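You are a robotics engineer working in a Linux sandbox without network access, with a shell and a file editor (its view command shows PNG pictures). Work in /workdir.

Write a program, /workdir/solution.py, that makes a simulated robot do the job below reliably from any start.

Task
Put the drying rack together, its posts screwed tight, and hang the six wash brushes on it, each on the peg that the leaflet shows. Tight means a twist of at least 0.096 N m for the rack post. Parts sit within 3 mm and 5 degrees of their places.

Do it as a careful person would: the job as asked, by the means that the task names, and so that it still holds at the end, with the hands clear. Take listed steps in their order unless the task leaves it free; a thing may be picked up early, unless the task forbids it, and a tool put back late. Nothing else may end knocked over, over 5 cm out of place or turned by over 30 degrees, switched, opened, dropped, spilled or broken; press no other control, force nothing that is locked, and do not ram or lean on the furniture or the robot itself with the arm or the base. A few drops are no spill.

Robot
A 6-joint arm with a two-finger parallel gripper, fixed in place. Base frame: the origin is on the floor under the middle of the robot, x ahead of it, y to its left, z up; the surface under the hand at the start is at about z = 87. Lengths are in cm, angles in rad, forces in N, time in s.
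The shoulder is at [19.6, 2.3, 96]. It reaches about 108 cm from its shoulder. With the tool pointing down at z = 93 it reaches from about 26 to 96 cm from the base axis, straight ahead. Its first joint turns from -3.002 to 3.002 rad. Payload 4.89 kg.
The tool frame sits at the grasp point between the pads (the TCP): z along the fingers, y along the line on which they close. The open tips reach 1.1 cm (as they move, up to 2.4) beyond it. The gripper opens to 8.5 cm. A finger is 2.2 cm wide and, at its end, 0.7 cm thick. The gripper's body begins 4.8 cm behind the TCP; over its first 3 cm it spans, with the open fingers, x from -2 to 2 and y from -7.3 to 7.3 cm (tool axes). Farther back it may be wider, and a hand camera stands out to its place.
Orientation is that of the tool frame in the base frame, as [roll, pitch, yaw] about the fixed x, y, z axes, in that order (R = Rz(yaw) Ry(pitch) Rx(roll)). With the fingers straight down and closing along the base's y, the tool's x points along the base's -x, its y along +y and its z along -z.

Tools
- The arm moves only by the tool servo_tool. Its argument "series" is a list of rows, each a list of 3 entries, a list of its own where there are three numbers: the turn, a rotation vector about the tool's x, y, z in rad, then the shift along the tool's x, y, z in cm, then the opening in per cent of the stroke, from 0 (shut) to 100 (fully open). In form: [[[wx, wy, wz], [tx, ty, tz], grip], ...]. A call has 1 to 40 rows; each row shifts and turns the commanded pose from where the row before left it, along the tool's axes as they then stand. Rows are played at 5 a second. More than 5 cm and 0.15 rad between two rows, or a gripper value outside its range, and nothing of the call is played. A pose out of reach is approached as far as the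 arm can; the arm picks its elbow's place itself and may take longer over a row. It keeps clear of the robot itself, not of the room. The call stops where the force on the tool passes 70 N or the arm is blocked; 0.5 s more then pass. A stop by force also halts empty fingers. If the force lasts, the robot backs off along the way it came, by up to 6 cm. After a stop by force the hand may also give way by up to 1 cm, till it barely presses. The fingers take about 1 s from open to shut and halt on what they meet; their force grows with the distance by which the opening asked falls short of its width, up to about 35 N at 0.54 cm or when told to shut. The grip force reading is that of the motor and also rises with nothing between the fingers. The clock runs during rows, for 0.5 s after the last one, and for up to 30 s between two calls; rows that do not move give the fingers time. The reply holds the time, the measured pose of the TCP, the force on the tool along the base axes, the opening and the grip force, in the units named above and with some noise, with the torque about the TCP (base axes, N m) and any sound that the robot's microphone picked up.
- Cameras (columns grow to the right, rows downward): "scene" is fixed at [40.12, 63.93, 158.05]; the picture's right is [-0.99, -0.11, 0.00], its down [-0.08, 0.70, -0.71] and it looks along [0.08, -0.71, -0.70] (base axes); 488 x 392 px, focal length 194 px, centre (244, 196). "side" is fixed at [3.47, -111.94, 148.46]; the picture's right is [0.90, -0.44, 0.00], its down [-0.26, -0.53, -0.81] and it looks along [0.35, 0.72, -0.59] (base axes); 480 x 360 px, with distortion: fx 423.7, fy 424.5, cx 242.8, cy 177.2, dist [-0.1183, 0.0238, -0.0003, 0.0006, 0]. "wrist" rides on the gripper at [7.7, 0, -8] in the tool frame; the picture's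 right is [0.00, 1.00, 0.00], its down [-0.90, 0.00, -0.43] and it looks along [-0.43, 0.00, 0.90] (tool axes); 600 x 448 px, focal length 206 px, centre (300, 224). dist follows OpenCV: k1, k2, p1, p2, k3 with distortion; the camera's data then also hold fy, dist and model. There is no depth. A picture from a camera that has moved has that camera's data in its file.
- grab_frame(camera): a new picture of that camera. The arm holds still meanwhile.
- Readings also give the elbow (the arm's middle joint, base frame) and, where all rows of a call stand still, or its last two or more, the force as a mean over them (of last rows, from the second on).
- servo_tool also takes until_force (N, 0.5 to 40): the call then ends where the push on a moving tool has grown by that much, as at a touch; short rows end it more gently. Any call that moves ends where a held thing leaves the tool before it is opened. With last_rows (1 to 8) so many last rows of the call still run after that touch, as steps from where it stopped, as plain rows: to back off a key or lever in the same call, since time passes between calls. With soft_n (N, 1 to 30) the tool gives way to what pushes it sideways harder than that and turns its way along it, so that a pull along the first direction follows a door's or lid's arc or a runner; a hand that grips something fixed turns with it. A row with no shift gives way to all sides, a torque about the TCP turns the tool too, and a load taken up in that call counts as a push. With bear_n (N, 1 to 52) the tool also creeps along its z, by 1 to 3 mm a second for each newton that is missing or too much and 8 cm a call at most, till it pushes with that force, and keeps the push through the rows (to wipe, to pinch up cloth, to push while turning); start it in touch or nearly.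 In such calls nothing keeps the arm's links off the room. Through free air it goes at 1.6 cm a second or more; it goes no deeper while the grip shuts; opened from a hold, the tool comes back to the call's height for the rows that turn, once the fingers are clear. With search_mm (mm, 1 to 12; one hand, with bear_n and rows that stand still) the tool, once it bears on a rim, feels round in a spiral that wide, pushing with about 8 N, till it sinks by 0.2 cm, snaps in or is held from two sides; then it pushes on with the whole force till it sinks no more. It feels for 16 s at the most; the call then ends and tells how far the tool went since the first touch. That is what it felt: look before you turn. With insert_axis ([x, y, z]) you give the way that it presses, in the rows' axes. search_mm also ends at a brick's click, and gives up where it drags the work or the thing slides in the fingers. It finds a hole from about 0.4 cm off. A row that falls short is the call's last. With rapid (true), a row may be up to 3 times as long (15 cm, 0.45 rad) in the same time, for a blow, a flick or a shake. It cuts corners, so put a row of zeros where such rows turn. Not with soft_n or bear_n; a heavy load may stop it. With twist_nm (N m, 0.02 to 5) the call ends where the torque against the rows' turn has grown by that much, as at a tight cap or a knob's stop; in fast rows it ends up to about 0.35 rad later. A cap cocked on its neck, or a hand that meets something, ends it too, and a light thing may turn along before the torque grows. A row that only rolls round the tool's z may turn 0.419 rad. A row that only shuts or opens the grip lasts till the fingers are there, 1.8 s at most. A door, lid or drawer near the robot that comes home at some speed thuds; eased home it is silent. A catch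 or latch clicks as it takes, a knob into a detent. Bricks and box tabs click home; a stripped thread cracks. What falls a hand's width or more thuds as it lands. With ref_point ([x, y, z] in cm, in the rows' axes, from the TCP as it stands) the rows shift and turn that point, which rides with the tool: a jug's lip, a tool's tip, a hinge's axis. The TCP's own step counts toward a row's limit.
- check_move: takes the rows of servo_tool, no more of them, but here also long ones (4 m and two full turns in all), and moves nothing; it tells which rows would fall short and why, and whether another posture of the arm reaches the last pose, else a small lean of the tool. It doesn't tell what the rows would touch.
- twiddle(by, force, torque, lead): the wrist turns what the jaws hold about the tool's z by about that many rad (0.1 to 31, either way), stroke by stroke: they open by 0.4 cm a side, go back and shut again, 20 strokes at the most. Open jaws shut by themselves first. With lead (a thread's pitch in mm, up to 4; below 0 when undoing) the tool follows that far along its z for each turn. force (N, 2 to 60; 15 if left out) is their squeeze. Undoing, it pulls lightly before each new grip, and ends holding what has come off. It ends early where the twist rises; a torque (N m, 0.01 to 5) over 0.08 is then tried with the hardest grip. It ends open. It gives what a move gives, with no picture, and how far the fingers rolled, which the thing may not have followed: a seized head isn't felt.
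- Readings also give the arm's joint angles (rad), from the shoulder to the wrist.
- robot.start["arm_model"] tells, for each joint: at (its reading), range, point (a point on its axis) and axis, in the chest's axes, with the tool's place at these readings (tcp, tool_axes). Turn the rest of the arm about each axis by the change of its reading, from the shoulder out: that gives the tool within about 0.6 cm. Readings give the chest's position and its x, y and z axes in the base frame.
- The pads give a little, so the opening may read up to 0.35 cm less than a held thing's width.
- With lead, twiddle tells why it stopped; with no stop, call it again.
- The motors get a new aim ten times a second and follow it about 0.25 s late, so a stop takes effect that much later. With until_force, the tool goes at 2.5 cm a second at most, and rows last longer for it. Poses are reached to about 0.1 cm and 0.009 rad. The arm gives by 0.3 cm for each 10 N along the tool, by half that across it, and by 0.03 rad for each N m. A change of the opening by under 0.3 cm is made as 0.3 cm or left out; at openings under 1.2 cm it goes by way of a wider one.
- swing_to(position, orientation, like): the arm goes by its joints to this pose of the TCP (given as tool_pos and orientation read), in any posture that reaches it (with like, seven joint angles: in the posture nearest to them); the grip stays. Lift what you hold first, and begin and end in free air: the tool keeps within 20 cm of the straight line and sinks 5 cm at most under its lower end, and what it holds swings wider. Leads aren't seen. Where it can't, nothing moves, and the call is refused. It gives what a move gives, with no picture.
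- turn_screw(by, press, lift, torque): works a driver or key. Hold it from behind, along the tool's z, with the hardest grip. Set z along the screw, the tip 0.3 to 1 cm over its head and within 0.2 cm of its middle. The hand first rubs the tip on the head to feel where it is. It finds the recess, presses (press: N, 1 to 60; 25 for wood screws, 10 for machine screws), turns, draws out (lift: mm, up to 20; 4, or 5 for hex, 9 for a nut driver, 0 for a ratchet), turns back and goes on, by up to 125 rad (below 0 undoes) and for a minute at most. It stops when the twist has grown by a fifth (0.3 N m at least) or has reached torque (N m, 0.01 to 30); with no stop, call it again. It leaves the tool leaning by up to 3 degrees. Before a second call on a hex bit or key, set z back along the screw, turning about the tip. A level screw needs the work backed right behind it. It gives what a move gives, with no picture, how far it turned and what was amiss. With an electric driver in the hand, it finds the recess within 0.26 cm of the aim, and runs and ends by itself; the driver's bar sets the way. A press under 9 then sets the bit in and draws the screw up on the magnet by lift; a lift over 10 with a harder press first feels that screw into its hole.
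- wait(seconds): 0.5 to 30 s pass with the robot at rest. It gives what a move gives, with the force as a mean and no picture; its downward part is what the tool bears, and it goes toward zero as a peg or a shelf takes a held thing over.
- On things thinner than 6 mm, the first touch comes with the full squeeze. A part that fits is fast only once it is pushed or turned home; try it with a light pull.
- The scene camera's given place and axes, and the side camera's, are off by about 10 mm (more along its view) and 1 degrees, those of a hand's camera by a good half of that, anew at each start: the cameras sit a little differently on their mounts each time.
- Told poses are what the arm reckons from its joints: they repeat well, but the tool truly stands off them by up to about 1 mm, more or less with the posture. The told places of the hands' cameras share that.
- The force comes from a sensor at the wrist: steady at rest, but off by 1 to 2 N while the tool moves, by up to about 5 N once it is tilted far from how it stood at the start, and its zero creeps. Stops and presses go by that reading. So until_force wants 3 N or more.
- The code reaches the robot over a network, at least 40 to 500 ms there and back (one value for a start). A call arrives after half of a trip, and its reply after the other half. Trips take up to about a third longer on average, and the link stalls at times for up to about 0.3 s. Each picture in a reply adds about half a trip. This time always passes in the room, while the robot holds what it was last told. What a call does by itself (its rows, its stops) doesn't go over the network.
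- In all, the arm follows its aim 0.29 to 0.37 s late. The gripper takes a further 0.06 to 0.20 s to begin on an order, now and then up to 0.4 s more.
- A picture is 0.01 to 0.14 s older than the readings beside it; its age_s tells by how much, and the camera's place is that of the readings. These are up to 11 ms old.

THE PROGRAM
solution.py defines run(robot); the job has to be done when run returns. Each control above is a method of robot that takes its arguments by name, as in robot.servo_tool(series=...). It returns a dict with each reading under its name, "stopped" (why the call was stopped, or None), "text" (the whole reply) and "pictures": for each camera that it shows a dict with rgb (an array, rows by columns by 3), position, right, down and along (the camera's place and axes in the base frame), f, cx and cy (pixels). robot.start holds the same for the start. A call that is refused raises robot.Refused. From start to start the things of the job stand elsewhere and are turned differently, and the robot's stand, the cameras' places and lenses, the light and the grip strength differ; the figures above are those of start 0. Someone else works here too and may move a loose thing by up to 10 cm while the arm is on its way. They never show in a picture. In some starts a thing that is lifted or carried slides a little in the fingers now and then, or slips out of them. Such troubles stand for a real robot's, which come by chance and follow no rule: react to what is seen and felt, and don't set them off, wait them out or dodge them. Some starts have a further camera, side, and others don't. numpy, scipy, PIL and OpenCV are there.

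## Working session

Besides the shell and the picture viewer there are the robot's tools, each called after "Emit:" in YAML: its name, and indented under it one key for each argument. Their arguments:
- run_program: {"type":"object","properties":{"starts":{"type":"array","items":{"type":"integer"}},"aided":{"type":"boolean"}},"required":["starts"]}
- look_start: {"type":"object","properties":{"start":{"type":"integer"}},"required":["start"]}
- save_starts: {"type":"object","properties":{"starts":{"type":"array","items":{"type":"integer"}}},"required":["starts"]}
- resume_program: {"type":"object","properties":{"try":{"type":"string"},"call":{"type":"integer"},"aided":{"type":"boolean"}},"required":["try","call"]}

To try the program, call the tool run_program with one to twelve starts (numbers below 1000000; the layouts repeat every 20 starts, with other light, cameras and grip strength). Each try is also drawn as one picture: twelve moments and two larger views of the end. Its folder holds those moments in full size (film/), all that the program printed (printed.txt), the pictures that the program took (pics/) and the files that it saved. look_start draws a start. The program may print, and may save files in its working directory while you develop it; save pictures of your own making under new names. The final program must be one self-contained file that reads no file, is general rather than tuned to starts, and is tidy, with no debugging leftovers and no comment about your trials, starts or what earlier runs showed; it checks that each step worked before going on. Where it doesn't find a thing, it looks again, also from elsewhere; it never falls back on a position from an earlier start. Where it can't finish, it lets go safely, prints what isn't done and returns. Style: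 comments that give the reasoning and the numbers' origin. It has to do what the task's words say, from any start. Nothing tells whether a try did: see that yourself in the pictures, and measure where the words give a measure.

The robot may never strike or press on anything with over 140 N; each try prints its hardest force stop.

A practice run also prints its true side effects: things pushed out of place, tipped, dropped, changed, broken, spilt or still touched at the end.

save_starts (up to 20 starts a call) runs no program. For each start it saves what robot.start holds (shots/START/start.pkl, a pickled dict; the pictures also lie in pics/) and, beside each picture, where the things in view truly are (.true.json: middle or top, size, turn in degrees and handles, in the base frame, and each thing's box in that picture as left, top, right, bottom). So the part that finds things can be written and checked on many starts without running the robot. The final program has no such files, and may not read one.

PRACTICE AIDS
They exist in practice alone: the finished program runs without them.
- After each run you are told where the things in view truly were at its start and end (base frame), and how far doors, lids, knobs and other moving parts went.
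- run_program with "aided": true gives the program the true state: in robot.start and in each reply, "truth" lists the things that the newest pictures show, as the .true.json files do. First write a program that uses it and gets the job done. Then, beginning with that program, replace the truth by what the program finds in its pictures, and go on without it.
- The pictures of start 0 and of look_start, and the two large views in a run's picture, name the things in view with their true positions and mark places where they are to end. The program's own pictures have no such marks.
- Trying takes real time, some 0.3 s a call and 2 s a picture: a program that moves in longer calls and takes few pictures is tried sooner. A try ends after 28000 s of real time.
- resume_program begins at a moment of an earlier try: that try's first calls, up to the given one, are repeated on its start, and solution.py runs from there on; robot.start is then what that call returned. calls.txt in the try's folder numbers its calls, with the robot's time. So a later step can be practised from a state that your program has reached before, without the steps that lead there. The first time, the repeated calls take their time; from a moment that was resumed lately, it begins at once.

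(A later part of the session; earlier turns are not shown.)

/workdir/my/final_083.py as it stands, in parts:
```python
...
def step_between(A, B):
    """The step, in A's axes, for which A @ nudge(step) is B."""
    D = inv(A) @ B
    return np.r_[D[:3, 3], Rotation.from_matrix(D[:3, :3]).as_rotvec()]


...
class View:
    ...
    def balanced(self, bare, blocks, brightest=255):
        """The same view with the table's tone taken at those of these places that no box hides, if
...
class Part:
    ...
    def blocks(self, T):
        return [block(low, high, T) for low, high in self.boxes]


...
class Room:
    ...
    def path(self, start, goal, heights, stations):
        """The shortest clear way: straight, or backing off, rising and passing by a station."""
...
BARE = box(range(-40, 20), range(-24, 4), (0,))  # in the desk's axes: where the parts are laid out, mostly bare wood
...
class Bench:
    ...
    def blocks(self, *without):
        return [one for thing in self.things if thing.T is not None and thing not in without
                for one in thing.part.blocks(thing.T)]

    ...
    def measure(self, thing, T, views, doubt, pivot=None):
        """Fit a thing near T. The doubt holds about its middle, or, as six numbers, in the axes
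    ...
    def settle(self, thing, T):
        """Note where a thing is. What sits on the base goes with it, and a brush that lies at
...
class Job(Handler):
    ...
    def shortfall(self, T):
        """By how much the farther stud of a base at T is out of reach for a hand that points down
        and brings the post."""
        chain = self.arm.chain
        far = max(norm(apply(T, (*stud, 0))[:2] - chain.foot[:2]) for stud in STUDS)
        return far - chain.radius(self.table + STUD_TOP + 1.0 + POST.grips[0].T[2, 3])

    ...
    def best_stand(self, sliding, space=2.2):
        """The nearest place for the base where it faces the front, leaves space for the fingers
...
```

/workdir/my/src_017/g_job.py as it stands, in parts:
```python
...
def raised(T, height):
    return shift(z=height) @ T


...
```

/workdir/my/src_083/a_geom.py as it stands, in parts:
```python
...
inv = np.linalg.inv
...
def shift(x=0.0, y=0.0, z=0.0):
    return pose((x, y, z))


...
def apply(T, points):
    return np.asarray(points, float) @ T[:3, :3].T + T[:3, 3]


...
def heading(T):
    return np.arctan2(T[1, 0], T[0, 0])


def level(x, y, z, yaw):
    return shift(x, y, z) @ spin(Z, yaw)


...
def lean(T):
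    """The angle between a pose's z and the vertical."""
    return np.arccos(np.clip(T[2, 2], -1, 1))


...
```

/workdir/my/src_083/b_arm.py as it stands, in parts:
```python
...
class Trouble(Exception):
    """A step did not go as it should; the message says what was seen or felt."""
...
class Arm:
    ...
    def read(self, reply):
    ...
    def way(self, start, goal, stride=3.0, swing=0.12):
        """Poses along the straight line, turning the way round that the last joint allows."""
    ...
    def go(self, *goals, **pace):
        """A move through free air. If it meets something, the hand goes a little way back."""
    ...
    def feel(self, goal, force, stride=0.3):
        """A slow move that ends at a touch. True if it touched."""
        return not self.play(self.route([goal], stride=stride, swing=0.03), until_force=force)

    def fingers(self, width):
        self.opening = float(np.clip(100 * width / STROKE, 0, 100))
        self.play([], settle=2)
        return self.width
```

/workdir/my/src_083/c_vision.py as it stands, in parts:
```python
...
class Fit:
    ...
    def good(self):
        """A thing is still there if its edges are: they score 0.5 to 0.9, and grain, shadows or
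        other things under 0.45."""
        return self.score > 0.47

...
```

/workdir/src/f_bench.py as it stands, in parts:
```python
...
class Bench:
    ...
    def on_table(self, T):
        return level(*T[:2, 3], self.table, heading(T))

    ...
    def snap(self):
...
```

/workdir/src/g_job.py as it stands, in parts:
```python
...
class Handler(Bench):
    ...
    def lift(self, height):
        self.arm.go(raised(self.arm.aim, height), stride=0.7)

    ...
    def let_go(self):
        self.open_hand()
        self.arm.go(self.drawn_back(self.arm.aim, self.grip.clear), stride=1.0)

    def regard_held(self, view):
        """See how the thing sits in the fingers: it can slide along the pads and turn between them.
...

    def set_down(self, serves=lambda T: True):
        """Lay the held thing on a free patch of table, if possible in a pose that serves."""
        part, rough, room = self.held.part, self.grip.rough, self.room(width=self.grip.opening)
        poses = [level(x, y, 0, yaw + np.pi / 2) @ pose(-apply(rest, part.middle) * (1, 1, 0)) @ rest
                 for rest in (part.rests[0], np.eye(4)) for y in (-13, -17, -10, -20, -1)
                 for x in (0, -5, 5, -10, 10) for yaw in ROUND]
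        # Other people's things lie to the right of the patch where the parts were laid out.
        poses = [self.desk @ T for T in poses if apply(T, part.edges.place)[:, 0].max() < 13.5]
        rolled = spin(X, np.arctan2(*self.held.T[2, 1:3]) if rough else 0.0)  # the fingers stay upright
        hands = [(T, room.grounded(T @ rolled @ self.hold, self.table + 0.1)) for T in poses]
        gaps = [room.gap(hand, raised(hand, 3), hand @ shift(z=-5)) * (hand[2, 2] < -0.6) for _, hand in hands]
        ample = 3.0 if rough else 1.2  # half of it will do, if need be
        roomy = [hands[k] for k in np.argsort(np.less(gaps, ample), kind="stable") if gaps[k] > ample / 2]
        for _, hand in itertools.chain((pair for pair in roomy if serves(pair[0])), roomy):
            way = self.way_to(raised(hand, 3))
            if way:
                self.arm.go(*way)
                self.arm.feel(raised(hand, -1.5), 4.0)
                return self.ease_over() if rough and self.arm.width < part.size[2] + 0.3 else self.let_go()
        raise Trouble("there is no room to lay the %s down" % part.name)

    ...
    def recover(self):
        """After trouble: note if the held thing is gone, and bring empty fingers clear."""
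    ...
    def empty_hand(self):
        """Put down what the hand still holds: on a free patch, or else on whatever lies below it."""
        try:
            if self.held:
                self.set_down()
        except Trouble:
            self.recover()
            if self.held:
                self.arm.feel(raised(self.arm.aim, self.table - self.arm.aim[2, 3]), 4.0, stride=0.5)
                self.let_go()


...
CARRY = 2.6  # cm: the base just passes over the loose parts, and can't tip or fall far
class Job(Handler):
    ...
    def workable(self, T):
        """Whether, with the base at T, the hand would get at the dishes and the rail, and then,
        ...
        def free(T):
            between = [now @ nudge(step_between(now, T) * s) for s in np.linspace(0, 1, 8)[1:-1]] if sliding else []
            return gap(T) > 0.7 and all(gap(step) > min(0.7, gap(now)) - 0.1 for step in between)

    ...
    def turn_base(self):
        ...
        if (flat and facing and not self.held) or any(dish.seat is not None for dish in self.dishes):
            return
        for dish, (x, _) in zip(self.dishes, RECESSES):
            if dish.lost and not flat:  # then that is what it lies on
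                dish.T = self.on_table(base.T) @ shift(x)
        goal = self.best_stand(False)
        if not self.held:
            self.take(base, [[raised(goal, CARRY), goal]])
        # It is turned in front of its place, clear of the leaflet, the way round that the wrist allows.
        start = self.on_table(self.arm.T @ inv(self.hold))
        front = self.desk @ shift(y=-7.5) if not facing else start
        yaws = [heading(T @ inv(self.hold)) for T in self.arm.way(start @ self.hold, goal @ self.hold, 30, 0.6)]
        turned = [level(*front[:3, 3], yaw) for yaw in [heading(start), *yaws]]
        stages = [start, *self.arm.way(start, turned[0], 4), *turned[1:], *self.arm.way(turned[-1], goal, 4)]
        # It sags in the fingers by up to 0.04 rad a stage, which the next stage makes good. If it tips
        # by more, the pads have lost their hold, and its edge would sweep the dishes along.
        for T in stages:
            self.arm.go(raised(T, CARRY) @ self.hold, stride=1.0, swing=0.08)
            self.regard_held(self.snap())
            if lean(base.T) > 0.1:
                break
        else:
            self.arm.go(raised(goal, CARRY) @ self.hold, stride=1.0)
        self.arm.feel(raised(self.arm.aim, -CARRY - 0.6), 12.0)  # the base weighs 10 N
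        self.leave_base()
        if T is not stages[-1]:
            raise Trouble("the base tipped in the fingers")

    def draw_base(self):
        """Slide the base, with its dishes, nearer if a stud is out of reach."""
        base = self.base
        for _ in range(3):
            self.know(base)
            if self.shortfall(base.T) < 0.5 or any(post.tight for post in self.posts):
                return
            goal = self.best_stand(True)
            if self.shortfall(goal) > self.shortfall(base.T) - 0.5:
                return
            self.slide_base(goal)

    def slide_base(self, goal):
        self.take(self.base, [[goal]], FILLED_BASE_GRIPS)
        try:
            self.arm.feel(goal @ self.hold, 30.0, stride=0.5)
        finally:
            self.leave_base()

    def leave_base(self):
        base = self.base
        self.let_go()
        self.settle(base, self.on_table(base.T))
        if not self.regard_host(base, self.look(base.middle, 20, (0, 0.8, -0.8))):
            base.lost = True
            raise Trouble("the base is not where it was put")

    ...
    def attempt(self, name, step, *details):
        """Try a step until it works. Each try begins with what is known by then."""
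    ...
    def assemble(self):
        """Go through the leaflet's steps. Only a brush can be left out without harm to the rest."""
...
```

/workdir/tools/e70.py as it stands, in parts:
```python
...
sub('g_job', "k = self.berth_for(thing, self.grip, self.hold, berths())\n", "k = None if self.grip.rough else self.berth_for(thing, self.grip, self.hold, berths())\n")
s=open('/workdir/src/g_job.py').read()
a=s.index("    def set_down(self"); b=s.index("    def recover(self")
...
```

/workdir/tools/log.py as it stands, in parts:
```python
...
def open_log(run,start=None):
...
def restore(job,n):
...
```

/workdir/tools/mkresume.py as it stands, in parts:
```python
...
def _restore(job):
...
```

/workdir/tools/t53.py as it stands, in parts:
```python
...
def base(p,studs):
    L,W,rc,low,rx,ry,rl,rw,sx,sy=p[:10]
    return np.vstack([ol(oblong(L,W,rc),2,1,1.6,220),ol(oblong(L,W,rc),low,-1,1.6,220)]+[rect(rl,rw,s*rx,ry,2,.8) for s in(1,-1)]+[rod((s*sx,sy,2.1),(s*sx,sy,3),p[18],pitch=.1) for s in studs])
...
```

```bash
cd /workdir; python3 - <<'P'
s=open('src/g_job.py').read()
a=s.index('        # It is turned in front of its place, clear of the leaflet, the way round that the wrist allows.')
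b=s.index('    def draw_base(self):')
s=s[:a]+'''        # It is turned in front of its place, clear of the leaflet, the way round that the wrist allows.
        start, front = self.on_table(self.arm.T @ inv(self.hold)), apply(self.desk, (0, -7.5, 0))
        yaws = [heading(T @ inv(self.hold)) for T in self.arm.way(start @ self.hold, goal @ self.hold, 30, 0.6)]
        turn = [level(*front, yaw) for yaw in [heading(start), *yaws]]
        # It sags in the fingers by up to 0.04 rad a stage, which the next stage makes good. If it tips
        # by more, the pads have lost their hold, and its edge would sweep the dishes along.
        for T in [start, (start + turn[0]) / 2, *turn, (turn[-1] + goal) / 2, goal]:
            self.arm.go(raised(T, CARRY) @ self.hold, stride=1.0, swing=0.08)
            self.regard_held(self.snap())
            tipped = lean(base.T) > 0.1
            if tipped:
                break
        self.arm.feel(raised(self.arm.aim, -CARRY - 0.6), 12.0)  # the base weighs 10 N
        if tipped:
            self.let_go()
            raise Trouble("it tipped in the fingers")
        self.leave_base()

'''+s[b:]
open('src/g_job.py','w').write(s)
P
cat tools/dev.py | head -30; diff my/src_083/g_job.py src/g_job.py
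```

```text
import pickle,cv2,numpy as np,sys,glob
np.set_printoptions(precision=3,suppress=True,linewidth=200)
def load(*names):
    g={}
    exec(compile(''.join(open(f'/workdir/src/{n}.py').read() for n in names),'lib','exec'),g)
    return g
def old_views(L,run,mode='mix'):
    S=[s for s in pickle.load(open(run+'/shots.pkl','rb'))]
    W=[s for s in S if s['pic']['rgb'].shape[1]==600]
    M=[np.linalg.inv(L['pose'](s['p'],s['R']))@L['told_camera'](s['pic']) for s in W]
    st=np.array([L['step_between'](M[0],m) for m in M])
    lens=L['Lens'](M[0]@L['nudge'](np.median(st,0))); lens.mount[:3,3]=[7.7,0,-8]
    V=[]
    for s in S:
        H=L['pose'](s['p'],s['R']); C=L['told_camera'](s['pic'])@np.linalg.inv(lens.mount)
        if mode=='mix': H[:3,:3]=C[:3,:3]
        if mode=='cam': H=C; H[:3,3]-=[-0.012,0.081,-0.01]
        v=L['View'](s['pic'],H,8.5 if s['gw'] is None else s['gw'],lens) if s['pic']['rgb'].shape[1]==600 else None
        if v: v.tag=s['tag']
        V.append(v)
    return V,lens,st
def draw(L,view,items,k=3,crop=True,pad=15,mask=False,label=None,gamma=1):
    im=cv2.resize(np.clip(255*(view.rgb[:,:,::-1]/255)**gamma,0,255).astype(np.uint8),None,fx=k,fy=k,interpolation=cv2.INTER_CUBIC)
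    allp=[]
    for e,T in items:
        t=L['Trace'](e,T,view,3)
        if not t.count: continue
        o,s=t.nearest(0.7); allp.append(t.uv)
        for p,oo,ss in zip(t.uv,o,s):
            good=abs(oo)<0.6 and ss>0.3
138c138,142
<         self.lift(height)
---
>         if self.arm.feel(raised(self.arm.aim, height), 7.0, stride=0.5):  # only the base weighs that much
>             self.arm.go(raised(self.held.T @ self.hold, 0.1), stride=0.5)
>             self.let_go()
>             self.base.lost = True
>             raise Trouble("the base is in the way of lifting it")
331c335
<         self.regard_host(self.base, views)
---
>         stands = self.regard_host(self.base, views)
335c339
<             thing.lost = True
---
>             thing.lost, self.base.lost = True, not stands
376,380c380
<         # The leaflet may stand askew by a quarter: the more to a side, the more to the front.
<         stands = [level(x, y, 0, yaw) for x in np.arange(-10, 11.0) for y in np.arange(-14, 0.1, 0.5)
<                   for yaw in np.arange(-6, 7) * 0.1 if y <= -0.25 * abs(x) - 12.2 * abs(yaw) - 0.4]
<         least = min(0.7, gap(now)) - 0.1
<         for T in sorted(stands, key=cost):
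---
>         def free(T):
382,384c382,389
<             if gap(T) > 0.7 and all(gap(step) > least for step in between) and self.workable(self.desk @ T):
<                 return self.desk @ T
<         return self.desk
---
>             return gap(T) > 0.7 and all(gap(step) > min(0.7, gap(now)) - 0.1 for step in between)
> 
>         # Other people's things lie to the right. And the leaflet may stand askew by a quarter: so
>         # the more to the left, the more to the front.
>         stands = [level(x, y, 0, yaw) for x in np.arange(-10, 1.0) for y in np.arange(-14, 0.1, 0.5)
>                   for yaw in np.arange(-6, 7) * 0.1 if y <= -0.25 * abs(x) - 12.2 * abs(yaw) - 0.4]
>         stands = [self.desk @ T for T in sorted(filter(free, stands), key=cost)]
>         return next(itertools.chain(filter(self.workable, stands), stands), self.desk)
390c395,396
<         if not self.held and base.T[2, 3] < self.table + 0.35 and base.T[:3, 1] @ self.desk[:3, 1] > 0.94:
---
>         flat, facing = base.T[2, 3] < self.table + 0.35, base.T[:3, 1] @ self.desk[:3, 1] > 0.94
>         if (flat and facing and not self.held) or any(dish.seat is not None for dish in self.dishes):
391a398,400
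>         for dish, (x, _) in zip(self.dishes, RECESSES):
>             if dish.lost and not flat:  # then that is what it lies on
>                 dish.T = self.on_table(base.T) @ shift(x)
395,406c404,419
<         # It is turned in front of its place, clear of the leaflet, the way round that the wrist
<         # allows. It can tip in the fingers, so it is looked at, and levelled, stage by stage.
<         start, (x, y, _) = self.on_table(self.arm.T @ inv(self.hold)), apply(self.desk, (0, -7.5, 0))
<         yaws = [heading(T @ inv(self.hold)) for T in self.arm.way(start @ self.hold, goal @ self.hold, swing=1.1)]
<         for T in [start, *(level(x, y, self.table, yaw) for yaw in [heading(start), *yaws]), goal]:
<             for _ in range(2):
<                 self.arm.go(raised(T, CARRY) @ self.hold, stride=1.0, swing=0.08)
<                 self.regard_held(self.snap())
<                 if lean(base.T) < 0.04:
<                     break
<         self.arm.go(raised(goal, CARRY) @ self.hold, stride=1.0)
<         self.arm.feel(raised(goal, -0.6) @ self.hold, 12.0)  # the base weighs 10 N
---
>         # It is turned in front of its place, clear of the leaflet, the way round that the wrist allows.
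>         start, front = self.on_table(self.arm.T @ inv(self.hold)), apply(self.desk, (0, -7.5, 0))
>         yaws = [heading(T @ inv(self.hold)) for T in self.arm.way(start @ self.hold, goal @ self.hold, 30, 0.6)]
>         turn = [level(*front, yaw) for yaw in [heading(start), *yaws]]
>         # It sags in the fingers by up to 0.04 rad a stage, which the next stage makes good. If it tips
>         # by more, the pads have lost their hold, and its edge would sweep the dishes along.
>         for T in [start, (start + turn[0]) / 2, *turn, (turn[-1] + goal) / 2, goal]:
>             self.arm.go(raised(T, CARRY) @ self.hold, stride=1.0, swing=0.08)
>             self.regard_held(self.snap())
>             tipped = lean(base.T) > 0.1
>             if tipped:
>                 break
>         self.arm.feel(raised(self.arm.aim, -CARRY - 0.6), 12.0)  # the base weighs 10 N
>         if tipped:
>             self.let_go()
>             raise Trouble("it tipped in the fingers")
```

```bash
cd /workdir; python3 - <<'P'
def sub(path, old, new):
    s=open(path).read(); assert s.count(old)==1,(path,old,s.count(old)); open(path,'w').write(s.replace(old,new))
sub('src/g_job.py','''        if self.arm.feel(raised(self.arm.aim, height), 7.0, stride=0.5):  # only the base weighs that much
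            self.arm.go(raised(self.held.T @ self.hold, 0.1), stride=0.5)
            self.let_go()
            self.base.lost = True
            raise Trouble("the base is in the way of lifting it")
''','''        self.lift(height)
        if self.arm.force[2] < -6.0:  # the base weighs 10 N, any other part under 1 N
            self.arm.feel(raised(self.arm.aim, -height), 12.0)
            self.let_go()
            self.base.lost = True
            raise Trouble("the base came up with it")
''')
sub('src/g_job.py','''        self.arm.feel(raised(self.arm.aim, -CARRY - 0.6), 12.0)  # the base weighs 10 N
''','''        self.arm.feel(raised(self.arm.aim, -CARRY - 0.6), 12.0)  # till the table has its weight
''')
P
# range of the vertical force after the first lift of every pick, over all logged runs
python3 - <<'P'
import glob,re,numpy as np
v=[]
for f in glob.glob('/workdir/runs/*/printed.txt'):
    if int(f.split('/')[3][:3])<30: continue
    L=[l for l in open(f,errors='ignore') if ' servo t' in l or l.startswith('==')]
    step=''
    for i,l in enumerate(L):
        if l.startswith('=='): step=l[3:].split('#')[0].strip()
        elif "'until_force': 6.0" in l and i+2<len(L) and 'base' not in step and ' servo' in L[i+2]:
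            m=re.search(r'F \[(.*?)\]',L[i+2]); 
            if m: v.append((float(m.group(1).split(',')[2]),step,f.split('/')[3],L[i+2].split()[0]))
v.sort(); print(len(v),v[:8],v[-3:])
P
```

```text
534 [(-2.9, 'right post', '074_start452', '#138'), (-2.7, 'white brush', '084_start491', '#379'), (-2.7, 'yellow brush', '084_start491', '#286'), (-2.6, 'blue brush', '084_start491', '#329'), (-2.5, 'green brush', '084_start491', '#311'), (-2.4, 'black brush', '040_start317', '#267'), (-2.4, 'white brush', '039_start309', '#214'), (-2.3, 'black brush', '039_start309', '#231')] [(1.3, 'left dish', '064_start399', '#99'), (3.0, 'right post', '077_start455', '#19'), (7.4, 'right post', '078_start459', '#15')]
```

```bash
cd /workdir/tools; cat > t151.py <<'P'
from log import *
import time,sys
sys.path.insert(0,'/workdir/my')
import final_083 as O
# the held rail's mask: the finds of the base in 084
job=open_log('084_start491')
for pair in ((55,56),(57,58),(62,63),(66,67),(71,72)):
    v=[restore(job,n) for n in pair]; job.bare=apply(job.desk,BARE)
    v=[x.balanced(job.bare,job.blocks()) for x in v]
    f=job.measure(job.base,job.base.T,v,(0.2,0.2,0.05,0.02)); print(pair,'s%.2f l%.2f n%d merit %.2f'%(f.support,f.likeness,f.count,f.merit))
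# the stands, old against new
seen=set()
for f in sorted(glob.glob('/workdir/runs/*/log.pkl'),reverse=True):
    run=f.split('/')[3]; s=int(run.split('start')[1])
    if int(run[:3])<23 or s%20 in seen: continue
    try: job=open_log(run)
    except Exception: continue
    ns=[n for n,g in enumerate(job.G) if g['held']==0 and job.G[n-1]['held']!=0]
    sl=[n for n,g in enumerate(job.G) if all(x[0] is not None for x in g['state']) and g['state'][4][2] is not None and g['state'][5][2] is not None and g['held'] is None]
    if not sl: continue
    seen.add(s%20)
    for n,sliding in [(k-1,False) for k in ns[:1]]+[(sl[0],True)]:
        restore(job,n)
        if sliding:
            if job.shortfall(job.desk)<0.5: continue
            job.settle(job.base,job.desk if job.base.T[:3,1]@job.desk[:3,1]>0.9 and not ns else job.base.T)
        t=time.process_time(); new=job.best_stand(sliding); t=time.process_time()-t
        old=O.Job.best_stand(job,sliding)
        print(run,s%20,'slide' if sliding else 'turn','old',step_between(job.desk,old)[[0,1,5]],'new',step_between(job.desk,new)[[0,1,5]],'cpu %.1f'%t)
print(sorted(seen))
P
python3 t151.py
```

```text
(55, 56) s0.62 l0.54 n821 merit 0.62
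(57, 58) s0.63 l0.64 n774 merit 0.63
(62, 63) s0.69 l0.63 n845 merit 0.69
(66, 67) s0.69 l0.63 n795 merit 0.69
(71, 72) s0.67 l0.64 n818 merit 0.67
084_start491 11 turn old [ 0.  -0.5 -0. ] new [ 0.  -0.5 -0. ] cpu 2.6
080_start456 16 slide old [ -9.  -10.5   0. ] new [ -9.  -10.5   0. ] cpu 13.7
076_start463 3 slide old [-5.  -3.5 -0. ] new [-5.  -3.5 -0. ] cpu 12.4
076_start462 2 slide old [-3. -8. -0.] new [-3. -8. -0.] cpu 12.5
076_start454 14 slide old [-2.  -1.5  0. ] new [-2.  -1.5  0. ] cpu 9.9
066_start387 7 slide old [-4. -3.  0.] new [-4. -3.  0.] cpu 10.8
024_start305 5 turn old [ 0.  -0.5  0. ] new [ 0.  -0.5  0. ] cpu 2.4
[0, 1, 2, 3, 4, 5, 6, 7, 8, 9, 10, 11, 12, 13, 14, 15, 16, 17, 18, 19]
```

```bash
cd /workdir; python3 - <<'P'
def sub(path, old, new):
    s=open(path).read(); assert s.count(old)==1,(path,old,s.count(old)); open(path,'w').write(s.replace(old,new))
sub('src/g_job.py','''        stands = [self.desk @ T for T in sorted(filter(free, stands), key=cost)]
        return next(itertools.chain(filter(self.workable, stands), stands), self.desk)
''','''        stands.sort(key=cost)
        fine = (T for T in stands if free(T) and self.workable(self.desk @ T))
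        return self.desk @ next(itertools.chain(fine, filter(free, stands)), np.eye(4))
''')
P
cat src/y20.py src/y19.py; python3 tools/mkresume.py 084_start491 32
cat > src/y21.py <<'P'


def _work(self):
    _restore(self); self.bare = apply(self.desk, BARE)
    self.base.lost = True
    self.base.T = self.desk @ shift(y=-1)
    self.arm.fingers(2.5); self.recover()
    for _ in range(2):
        self.assemble(); self.attempt("inspect", self.inspect)
        if all(t.seat is not None for t in [*self.dishes, *self.posts, self.rail, *self.brushes]): break
    print('missing', [t.part.name for t in [*self.dishes, *self.posts, self.rail, *self.brushes] if t.seat is None])
Job.work = _work
P
./dev.sh z_res y21
```

```text
def _posts():
    find = Bench.find
    def find2(self, thing):
        find(self, thing); D = inv(self.desk) @ thing.T
        NOTES.append('  found %s %s z%s base %s' % (thing.part.name, apply(inv(self.desk), thing.middle).round(1), D[:3, 2].round(2), (inv(self.desk) @ self.base.T)[:2, 3].round(1)))
    Bench.find = find2
    Job.find_desk = _restore
    Job.survey = lambda self: None
_posts()
def _posts():
    find = Bench.find
    def find2(self, thing):
        find(self, thing); D = inv(self.desk) @ thing.T
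        NOTES.append('  found %s %s z%s' % (thing.part.name, apply(inv(self.desk), thing.middle).round(1), D[:3, 2].round(2)))
    Bench.find = find2
    def work(self):
        _restore(self)
        for step in [("right post", self.put_post, 1), ("left post", self.put_post, 0)]:
            if not self.attempt(*step):
                self.attempt("let go", self.empty_hand); break
        NOTES.append('posts %s' % [(p.seat is not None, p.tight) for p in self.posts])
    Job.work = work
_posts()
```

Emit:
resume_program:
  try: "083_start491"
  call: 59

```text
start 491: the program ran to its end; ended at 1052 s after 351 calls; force stops 0; side effects: none; picture: runs/085_start491/film.png
truly, at the start (base frame, cm): drying rack base middle [78.8, -24.4, 88.6], turned 97.0 degrees; drip dish middle [67.7, -20.5, 87.8], turned -87.0 degrees; drip dish middle [67.6, -36.3, 87.8], turned -90.0 degrees; peg rail middle [57.9, -25.9, 87.8], turned -100.0 degrees; red wash brush middle [60.5, 0.9, 88.5], turned -84.0 degrees; yellow wash brush middle [59.5, 13.2, 88.5], turned -84.0 degrees; green wash brush middle [61.7, -7.2, 88.5], turned -84.0 degrees; blue wash brush middle [60.3, 9.1, 88.5], turned -84.0 degrees; white wash brush middle [61.7, -3.1, 88.5], turned -84.0 degrees; black wash brush middle [61.1, 5.1, 88.5], turned -84.0 degrees; rack post middle [76.3, 3.3, 97.6], turned -94.0 degrees; rack post middle [75.9, -3.1, 97.6], turned -94.0 degrees; brush rest middle [61.5, 3.1, 87.6], turned -84.0 degrees; post holder middle [76.1, 0.1, 88.1], turned -94.0 degrees
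truly, at the end (base frame, cm): drying rack base middle [66.9, -26.0, 88.6], turned -89.0 degrees; drip dish middle [65.3, -31.9, 89.1], turned 91.0 degrees; drip dish middle [65.1, -20.2, 89.1], turned -89.0 degrees; peg rail middle [67.8, -26.0, 106.6], turned -89.0 degrees; red wash brush middle [66.2, -16.6, 99.7], turned -89.0 degrees; yellow wash brush middle [66.4, -20.3, 99.9], turned -89.0 degrees; green wash brush middle [66.3, -24.1, 100.1], turned -88.0 degrees; blue wash brush middle [66.4, -27.9, 100.3], turned -88.0 degrees; white wash brush middle [66.6, -31.8, 100.5], turned -89.0 degrees; black wash brush middle [66.5, -35.6, 100.7], turned -89.0 degrees; rack post middle [69.3, -18.4, 98.4], turned 89.0 degrees; rack post middle [69.5, -33.6, 98.4], turned 87.0 degrees; brush rest middle [61.5, 3.1, 87.6], turned -84.0 degrees; dropper middle [70.0, -48.0, 87.7], turned -160.0 degrees; post holder middle [76.1, 0.1, 88.1], turned -94.0 degrees; drying rack leaflet middle [97.3, -26.5, 100.3], turned -90.0 degrees
truly, parts that move: art cupboard drawer slides from 0 (shut) to 445 (open) mm: 0 at the start, 0 to 0 on the way, 0 at the end
.946 100.646]
      fit white brush v[103] s0.51 l0.89 n264 step [-0.033  0.01  -0.14   0.043  0.002  0.003] mid [ 66.69  -31.79  100.436]
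      fit black brush v[102] s0.72 l0.57 n183 step [-0.348 -0.006 -0.484 -0.016  0.019  0.013] mid [ 67.007 -35.654 100.323]
      fit black brush v[103] s0.58 l0.52 n238 step [-0.051 -0.22   0.014 -0.008 -0.009  0.016] mid [ 66.672 -35.892 100.619]
missing []
                                                                                                                                                                                                                                                                                                                                                                                                                                                                                                                                                                                                                                                                                                                                                                                                                                                                                                                                                                                                                                                                                                                                                                                                                                                                                                                                                                                                                                                                                                                                                                                                                                                                                                                                                                                                                                                                                                                                                                            
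#21 turn the base: it tipped in the fingers
#89 right dish: it slipped out of the fingers
#105 right dish: it slipped out of the fingers
#328 black brush: the black brush does not hang square
cpu 82
```

```bash
cd /workdir; awk '/== turn the base/{p=1} /== left dish/{if(p)exit} p' runs/085_start491/printed.txt | grep -v "^      fit" | cut -c1-150 | head -70; ls runs/085_start491/pics/*wrist.png | sed 's/.*\///' | cut -c1-3 | head -40 | tr '\n' ' '
```

```text
== turn the base #1 cpu 0
    #2 servo t147 36  [76.73, -25.25, 112.42] F [-0.3, -0.6, 0.4] w 2.48  
    #3 view 0
    #4 servo t151 15  [77.16, -23.33, 112.48] F [0.2, 0.0, -0.1] w 2.48  
    #5 view 1
      spot base cpu 1.9 [[ 78.2 -24.6  88.7] s0.86 l0.90 n644] [[ 78.3 -24.6  88.6] s0.65 l0.87 n681] [[ 78.5 -24.1  88.1] s0.54 l0.90 n688]
    #6 servo t157 15  [78.32, -24.65, 104.37] F [0.0, -0.8, 1.6] w 2.48  
    #7 view 2
    #8 servo t161 15  [78.22, -24.67, 104.35] F [0.1, 0.5, -0.2] w 2.48  
    #9 view 3
      spot dish cpu 0.6 [[ 94.7 -44.   87. ] s0.46 l0.52 n370] [[ 94.7 -41.2  87. ] s0.39 l0.60 n349] [[ 98.6 -43.9  87. ] s0.35 l0.56 n319]
      spot dish cpu 0.6 [[ 94.7 -44.   87. ] s0.46 l0.52 n370] [[ 94.7 -41.2  87. ] s0.39 l0.60 n349] [[ 98.6 -43.9  87. ] s0.35 l0.56 n319]
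      spot rail cpu 1.4 [[ 85.  -21.1  87. ] s0.29 l0.75 n463] [[ 86.  -31.2  87. ] s0.28 l0.78 n796] [[ 86.  -34.9  87. ] s0.26 l0.78 n829]
    #10 servo t173 18  [77.22, -24.71, 96.42] F [0.0, 0.7, 0.3] w 2.48  
    #11 view 4
    #12 servo t174 2  [77.36, -24.63, 95.62] F [0.3, 0.1, 0.1] w 2.48  
    #13 servo t177 8 {'until_force': 6.0} [77.34, -24.63, 92.57] F [0.2, 0.2, 0.1] w 2.48  
    #14 servo t178 2  [77.34, -24.61, 92.58] F [-0.3, 1.3, -0.1] w 0.48  
    #15 servo t180 2  [77.29, -24.6, 93.05] F [-0.3, 0.1, -10.2] w 0.48  
    #16 view 5
    #17 servo t182 5  [73.75, -25.06, 93.87] F [1.1, 0.0, -6.8] w 0.48  
    #18 view 6
    #19 servo t186 12 {'until_force': 12.0} [73.67, -25.0, 92.67] F [-0.5, 0.1, -6.5] w 0.48 stopped in row 8: the force on the tool changed by as muc
    #20 servo t188 2  [73.7, -25.01, 92.63] F [0.2, 0.4, 0.7] w 2.48  
    #21 servo t190 5  [73.61, -24.96, 96.65] F [-0.2, 0.5, 0.0] w 2.48  
turn the base: it tipped in the fingers
    #22 servo t196 31  [73.44, -25.72, 112.24] F [0.2, 0.1, 0.2] w 2.48  
    #23 view 7
    #24 servo t200 15  [73.9, -23.78, 112.33] F [0.0, -0.3, 0.3] w 2.48  
    #25 view 8
    #26 servo t205 15  [74.8, -25.05, 104.1] F [0.1, -0.1, 1.8] w 2.48  
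    #27 view 9
    #28 servo t209 15  [74.67, -25.03, 104.09] F [0.3, 0.5, -0.4] w 2.48  
    #29 view 10
      spot dish cpu 0.6 [[ 94.5 -43.4  87. ] s0.36 l0.55 n352] [[ 90.6 -42.6  87. ] s0.35 l0.95 n336] [[ 88.9 -42.   87. ] s0.30 l0.97 n381]
      spot dish cpu 0.6 [[ 94.5 -43.4  87. ] s0.36 l0.55 n352] [[ 90.6 -42.6  87. ] s0.35 l0.95 n336] [[ 88.9 -42.   87. ] s0.30 l0.97 n381]
      spot rail cpu 1.8 [[ 55.7 -25.   87. ] s0.62 l0.79 n876] [[ 54.3 -28.2  87. ] s0.51 l0.80 n756] [[ 58.6 -17.9  87. ] s0.49 l0.67 n980]
    #30 servo t219 12  [73.7, -25.06, 96.28] F [-0.2, -0.1, 0.4] w 2.48  
    #31 view 11
    #32 servo t221 3  [73.76, -24.99, 95.28] F [0.0, 0.4, 0.1] w 2.48  
    #33 servo t223 8 {'until_force': 6.0} [73.68, -24.94, 92.21] F [0.1, 0.0, 1.0] w 2.48  
    #34 servo t224 2  [73.68, -24.95, 92.22] F [0.0, -0.3, 0.7] w 0.48  
    #35 servo t227 3  [73.72, -24.96, 93.34] F [-0.2, -0.2, -10.0] w 0.48  
    #36 view 12
    #37 servo t229 3  [72.05, -25.1, 93.28] F [0.1, 0.3, -10.3] w 0.48  
    #38 view 13
    #39 servo t232 3  [70.41, -25.34, 93.15] F [0.3, 0.5, -9.7] w 0.48  
    #40 view 14
    #41 servo t234 2  [70.41, -25.37, 93.25] F [0.4, 0.7, -9.7] w 0.48  
    #42 view 15
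    #43 servo t236 4  [68.19, -25.6, 93.22] F [0.7, 0.1, -9.6] w 0.48  
    #44 view 16
    #45 servo t239 4  [65.92, -25.89, 93.3] F [0.6, -0.3, -9.5] w 0.48  
    #46 view 17
    #47 servo t243 12 {'until_force': 12.0} [65.9, -25.87, 90.78] F [0.0, 0.4, -7.7] w 0.48 stopped in row 12: the force on the tool changed by as muc
    #48 servo t244 2  [65.9, -25.86, 90.78] F [-0.2, 0.4, 0.9] w 2.48  
    #49 servo t246 6  [65.81, -25.83, 94.71] F [-0.2, 0.7, -0.3] w 2.48  
    #50 servo t248 5  [70.48, -27.35, 100.29] F [-0.9, 0.2, -1.1] w 2.48  
    #51 view 18
081 083 086 088 091 096 099 105 107 109 112 114 120 122 124 127 129 131 137 139 141 144 146 149 155 157 159 171 173 178 184 186 188 191 193 202 204 206 208 211 
```

View /workdir/runs/085_start491/film.png

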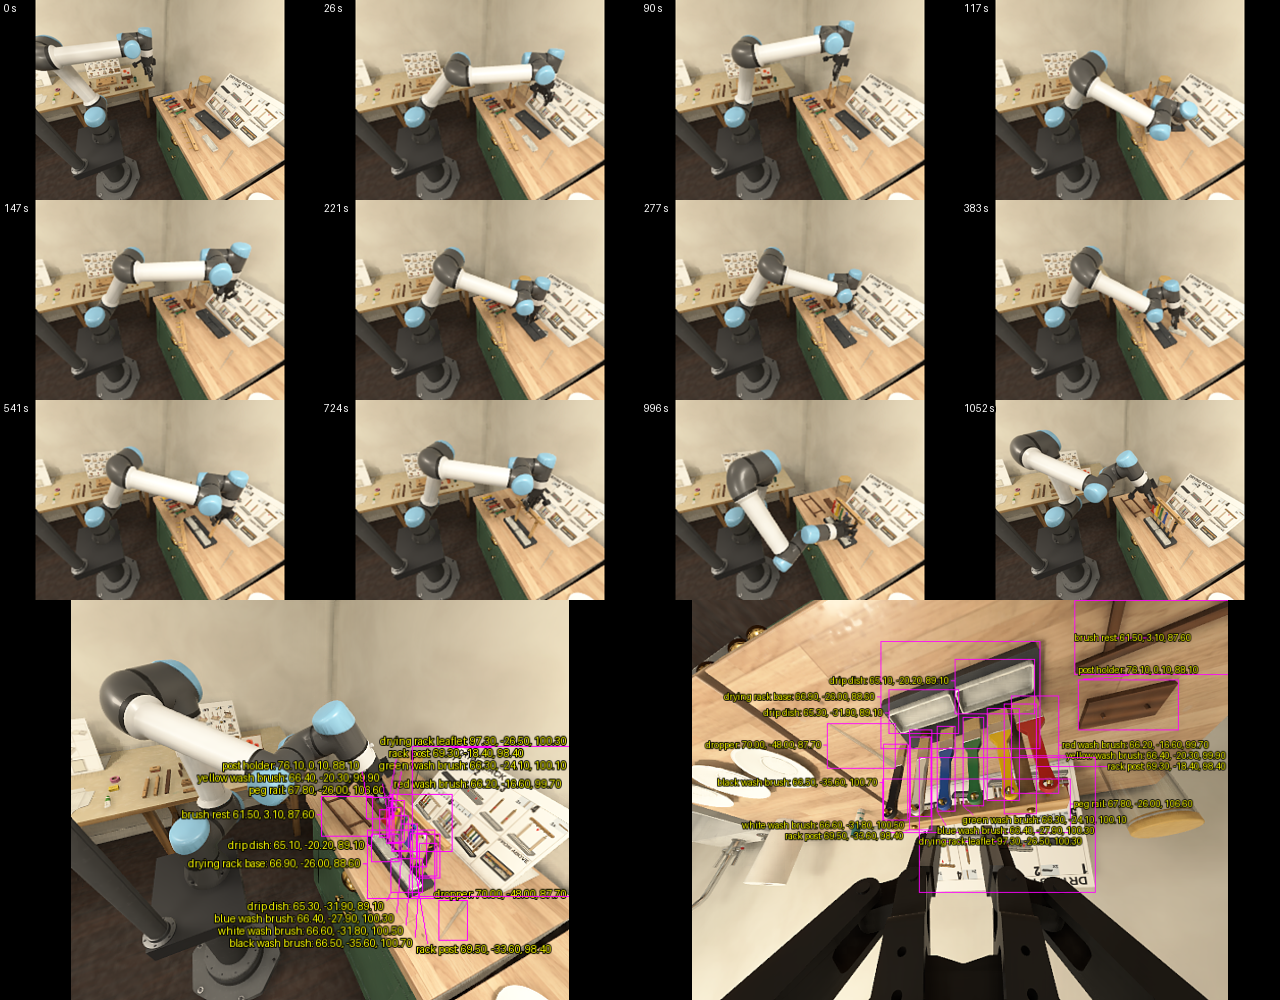

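```bash
cd /workdir; python3 - <<'P'
def sub(path, old, new):
    s=open(path).read(); assert s.count(old)==1,(path,old,s.count(old)); open(path,'w').write(s.replace(old,new))
G='src/g_job.py'
sub(G,'''            self.arm.feel(raised(self.arm.aim, -height), 12.0)
            self.let_go()
            self.base.lost = True
''','''            self.set_straight_down()
            self.base.lost = True
''')
sub(G,'''    def set_down(self, serves=lambda T: True):
        """Lay the held thing on a free patch of table, if possible in a pose that serves."""
''','''    def set_straight_down(self):
        """Lower the held thing onto whatever lies below it, till that has its weight, and let go."""
        self.arm.feel(raised(self.arm.aim, self.table - self.arm.aim[2, 3]), 4.0 + max(-self.arm.force[2], 0))
        self.let_go()

    def set_down(self, serves=lambda T: True):
        """Lay the held thing on a free patch of table, if possible in a pose that serves."""
        if self.held is self.base:  # too heavy to be carried about in a doubtful grip
            return self.set_straight_down()
''')
sub(G,'''                self.arm.feel(raised(self.arm.aim, self.table - self.arm.aim[2, 3]), 4.0, stride=0.5)
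                self.let_go()
''','''                self.set_straight_down()
''')
sub(G,'''            tipped = lean(base.T) > 0.1
            if tipped:
                break
        self.arm.feel(raised(self.arm.aim, -CARRY - 0.6), 12.0)  # till the table has its weight
        if tipped:
            self.let_go()
            raise Trouble("it tipped in the fingers")
        self.leave_base()
''','''            if lean(base.T) > 0.1:
                self.set_straight_down()
                raise Trouble("it tipped in the fingers")
        self.set_straight_down()
        self.confirm_base()
''')
sub(G,'''        finally:
            self.leave_base()

    def leave_base(self):
        base = self.base
        self.let_go()
''','''        finally:
            self.let_go()
        self.confirm_base()

    def confirm_base(self):
        base = self.base
''')
P
sed -n '/def best_stand/,/# The parts, in the leaflet/p' src/g_job.py; tools/tidy.sh
```

```text
    def best_stand(self, sliding, space=2.2):
        """The nearest place for the base where it faces the front, leaves space for the fingers
        round the other things, and has its studs in reach. If it is to slide, the way must be free."""
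        now, room = inv(self.desk) @ self.base.T, self.room(self.base, loaded=False)

        def gap(T):
            return room.distances(frame_points(BASE.blocks(self.desk @ T)[:1]))[3:].min()

        def cost(T):
            return (apart(T, now) + 10 * abs(np.sin(heading(T) - heading(now)))
                    + 20 * max(self.shortfall(self.desk @ T) + 0.6, 0) + 6 * max(space - gap(T), 0))

        def free(T):
            between = [now @ nudge(step_between(now, T) * s) for s in np.linspace(0, 1, 8)[1:-1]] if sliding else []
            return gap(T) > 0.7 and all(gap(step) > min(0.7, gap(now)) - 0.1 for step in between)

        # Other people's things lie to the right. And the leaflet may stand askew by a quarter: so
        # the more to the left, the more to the front.
        stands = [level(x, y, 0, yaw) for x in np.arange(-10, 1.0) for y in np.arange(-14, 0.1, 0.5)
                  for yaw in np.arange(-6, 7) * 0.1 if y <= -0.25 * abs(x) - 12.2 * abs(yaw) - 0.4]
        stands.sort(key=cost)
        fine = (T for T in stands if free(T) and self.workable(self.desk @ T))
        return self.desk @ next(itertools.chain(fine, filter(free, stands)), np.eye(4))

    def turn_base(self):
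        """The brushes can't be hung from the leaflet's side, so the recesses must face the front."""
        base = self.base
        self.know(base)
        flat, facing = base.T[2, 3] < self.table + 0.35, base.T[:3, 1] @ self.desk[:3, 1] > 0.94
        if (flat and facing and not self.held) or any(dish.seat is not None for dish in self.dishes):
            return
        for dish, (x, _) in zip(self.dishes, RECESSES):
            if dish.lost and not flat:  # then that is what it lies on
                dish.T = self.on_table(base.T) @ shift(x)
        goal = self.best_stand(False)
        if not self.held:
            self.take(base, [[raised(goal, CARRY), goal]])
        # It is turned in front of its place, clear of the leaflet, the way round that the wrist allows.
        start, front = self.on_table(self.arm.T @ inv(self.hold)), apply(self.desk, (0, -7.5, 0))
        yaws = [heading(T @ inv(self.hold)) for T in self.arm.way(start @ self.hold, goal @ self.hold, 30, 0.6)]
        turn = [level(*front, yaw) for yaw in [heading(start), *yaws]]
        # It sags in the fingers by up to 0.04 rad a stage, which the next stage makes good. If it tips
        # by more, the pads have lost their hold, and its edge would sweep the dishes along.
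        for T in [start, (start + turn[0]) / 2, *turn, (turn[-1] + goal) / 2, goal]:
            self.arm.go(raised(T, CARRY) @ self.hold, stride=1.0, swing=0.08)
            self.regard_held(self.snap())
            if lean(base.T) > 0.1:
                self.set_straight_down()
                raise Trouble("it tipped in the fingers")
        self.set_straight_down()
        self.confirm_base()

    def draw_base(self):
        """Slide the base, with its dishes, nearer if a stud is out of reach."""
        base = self.base
        for _ in range(3):
            self.know(base)
            if self.shortfall(base.T) < 0.5 or any(post.tight for post in self.posts):
                return
            goal = self.best_stand(True)
            if self.shortfall(goal) > self.shortfall(base.T) - 0.5:
                return
            self.slide_base(goal)

    def slide_base(self, goal):
        self.take(self.base, [[goal]], FILLED_BASE_GRIPS)
        try:
            self.arm.feel(goal @ self.hold, 30.0, stride=0.5)
        finally:
            self.let_go()
        self.confirm_base()

    def confirm_base(self):
        base = self.base
        self.settle(base, self.on_table(base.T))
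        if not self.regard_host(base, self.look(base.middle, 20, (0, 0.8, -0.8))):
            base.lost = True
            raise Trouble("the base is not where it was put")

    # The parts, in the leaflet's order.
once: [] odd: [] 2192
01a2262225e4b72be75ecad8be0e6d2c  solution.py
```

```bash
cd /workdir; cp solution.py my/final_086.py; rm -rf my/src_086; cp -r src my/src_086
```

```text
(no output)
```

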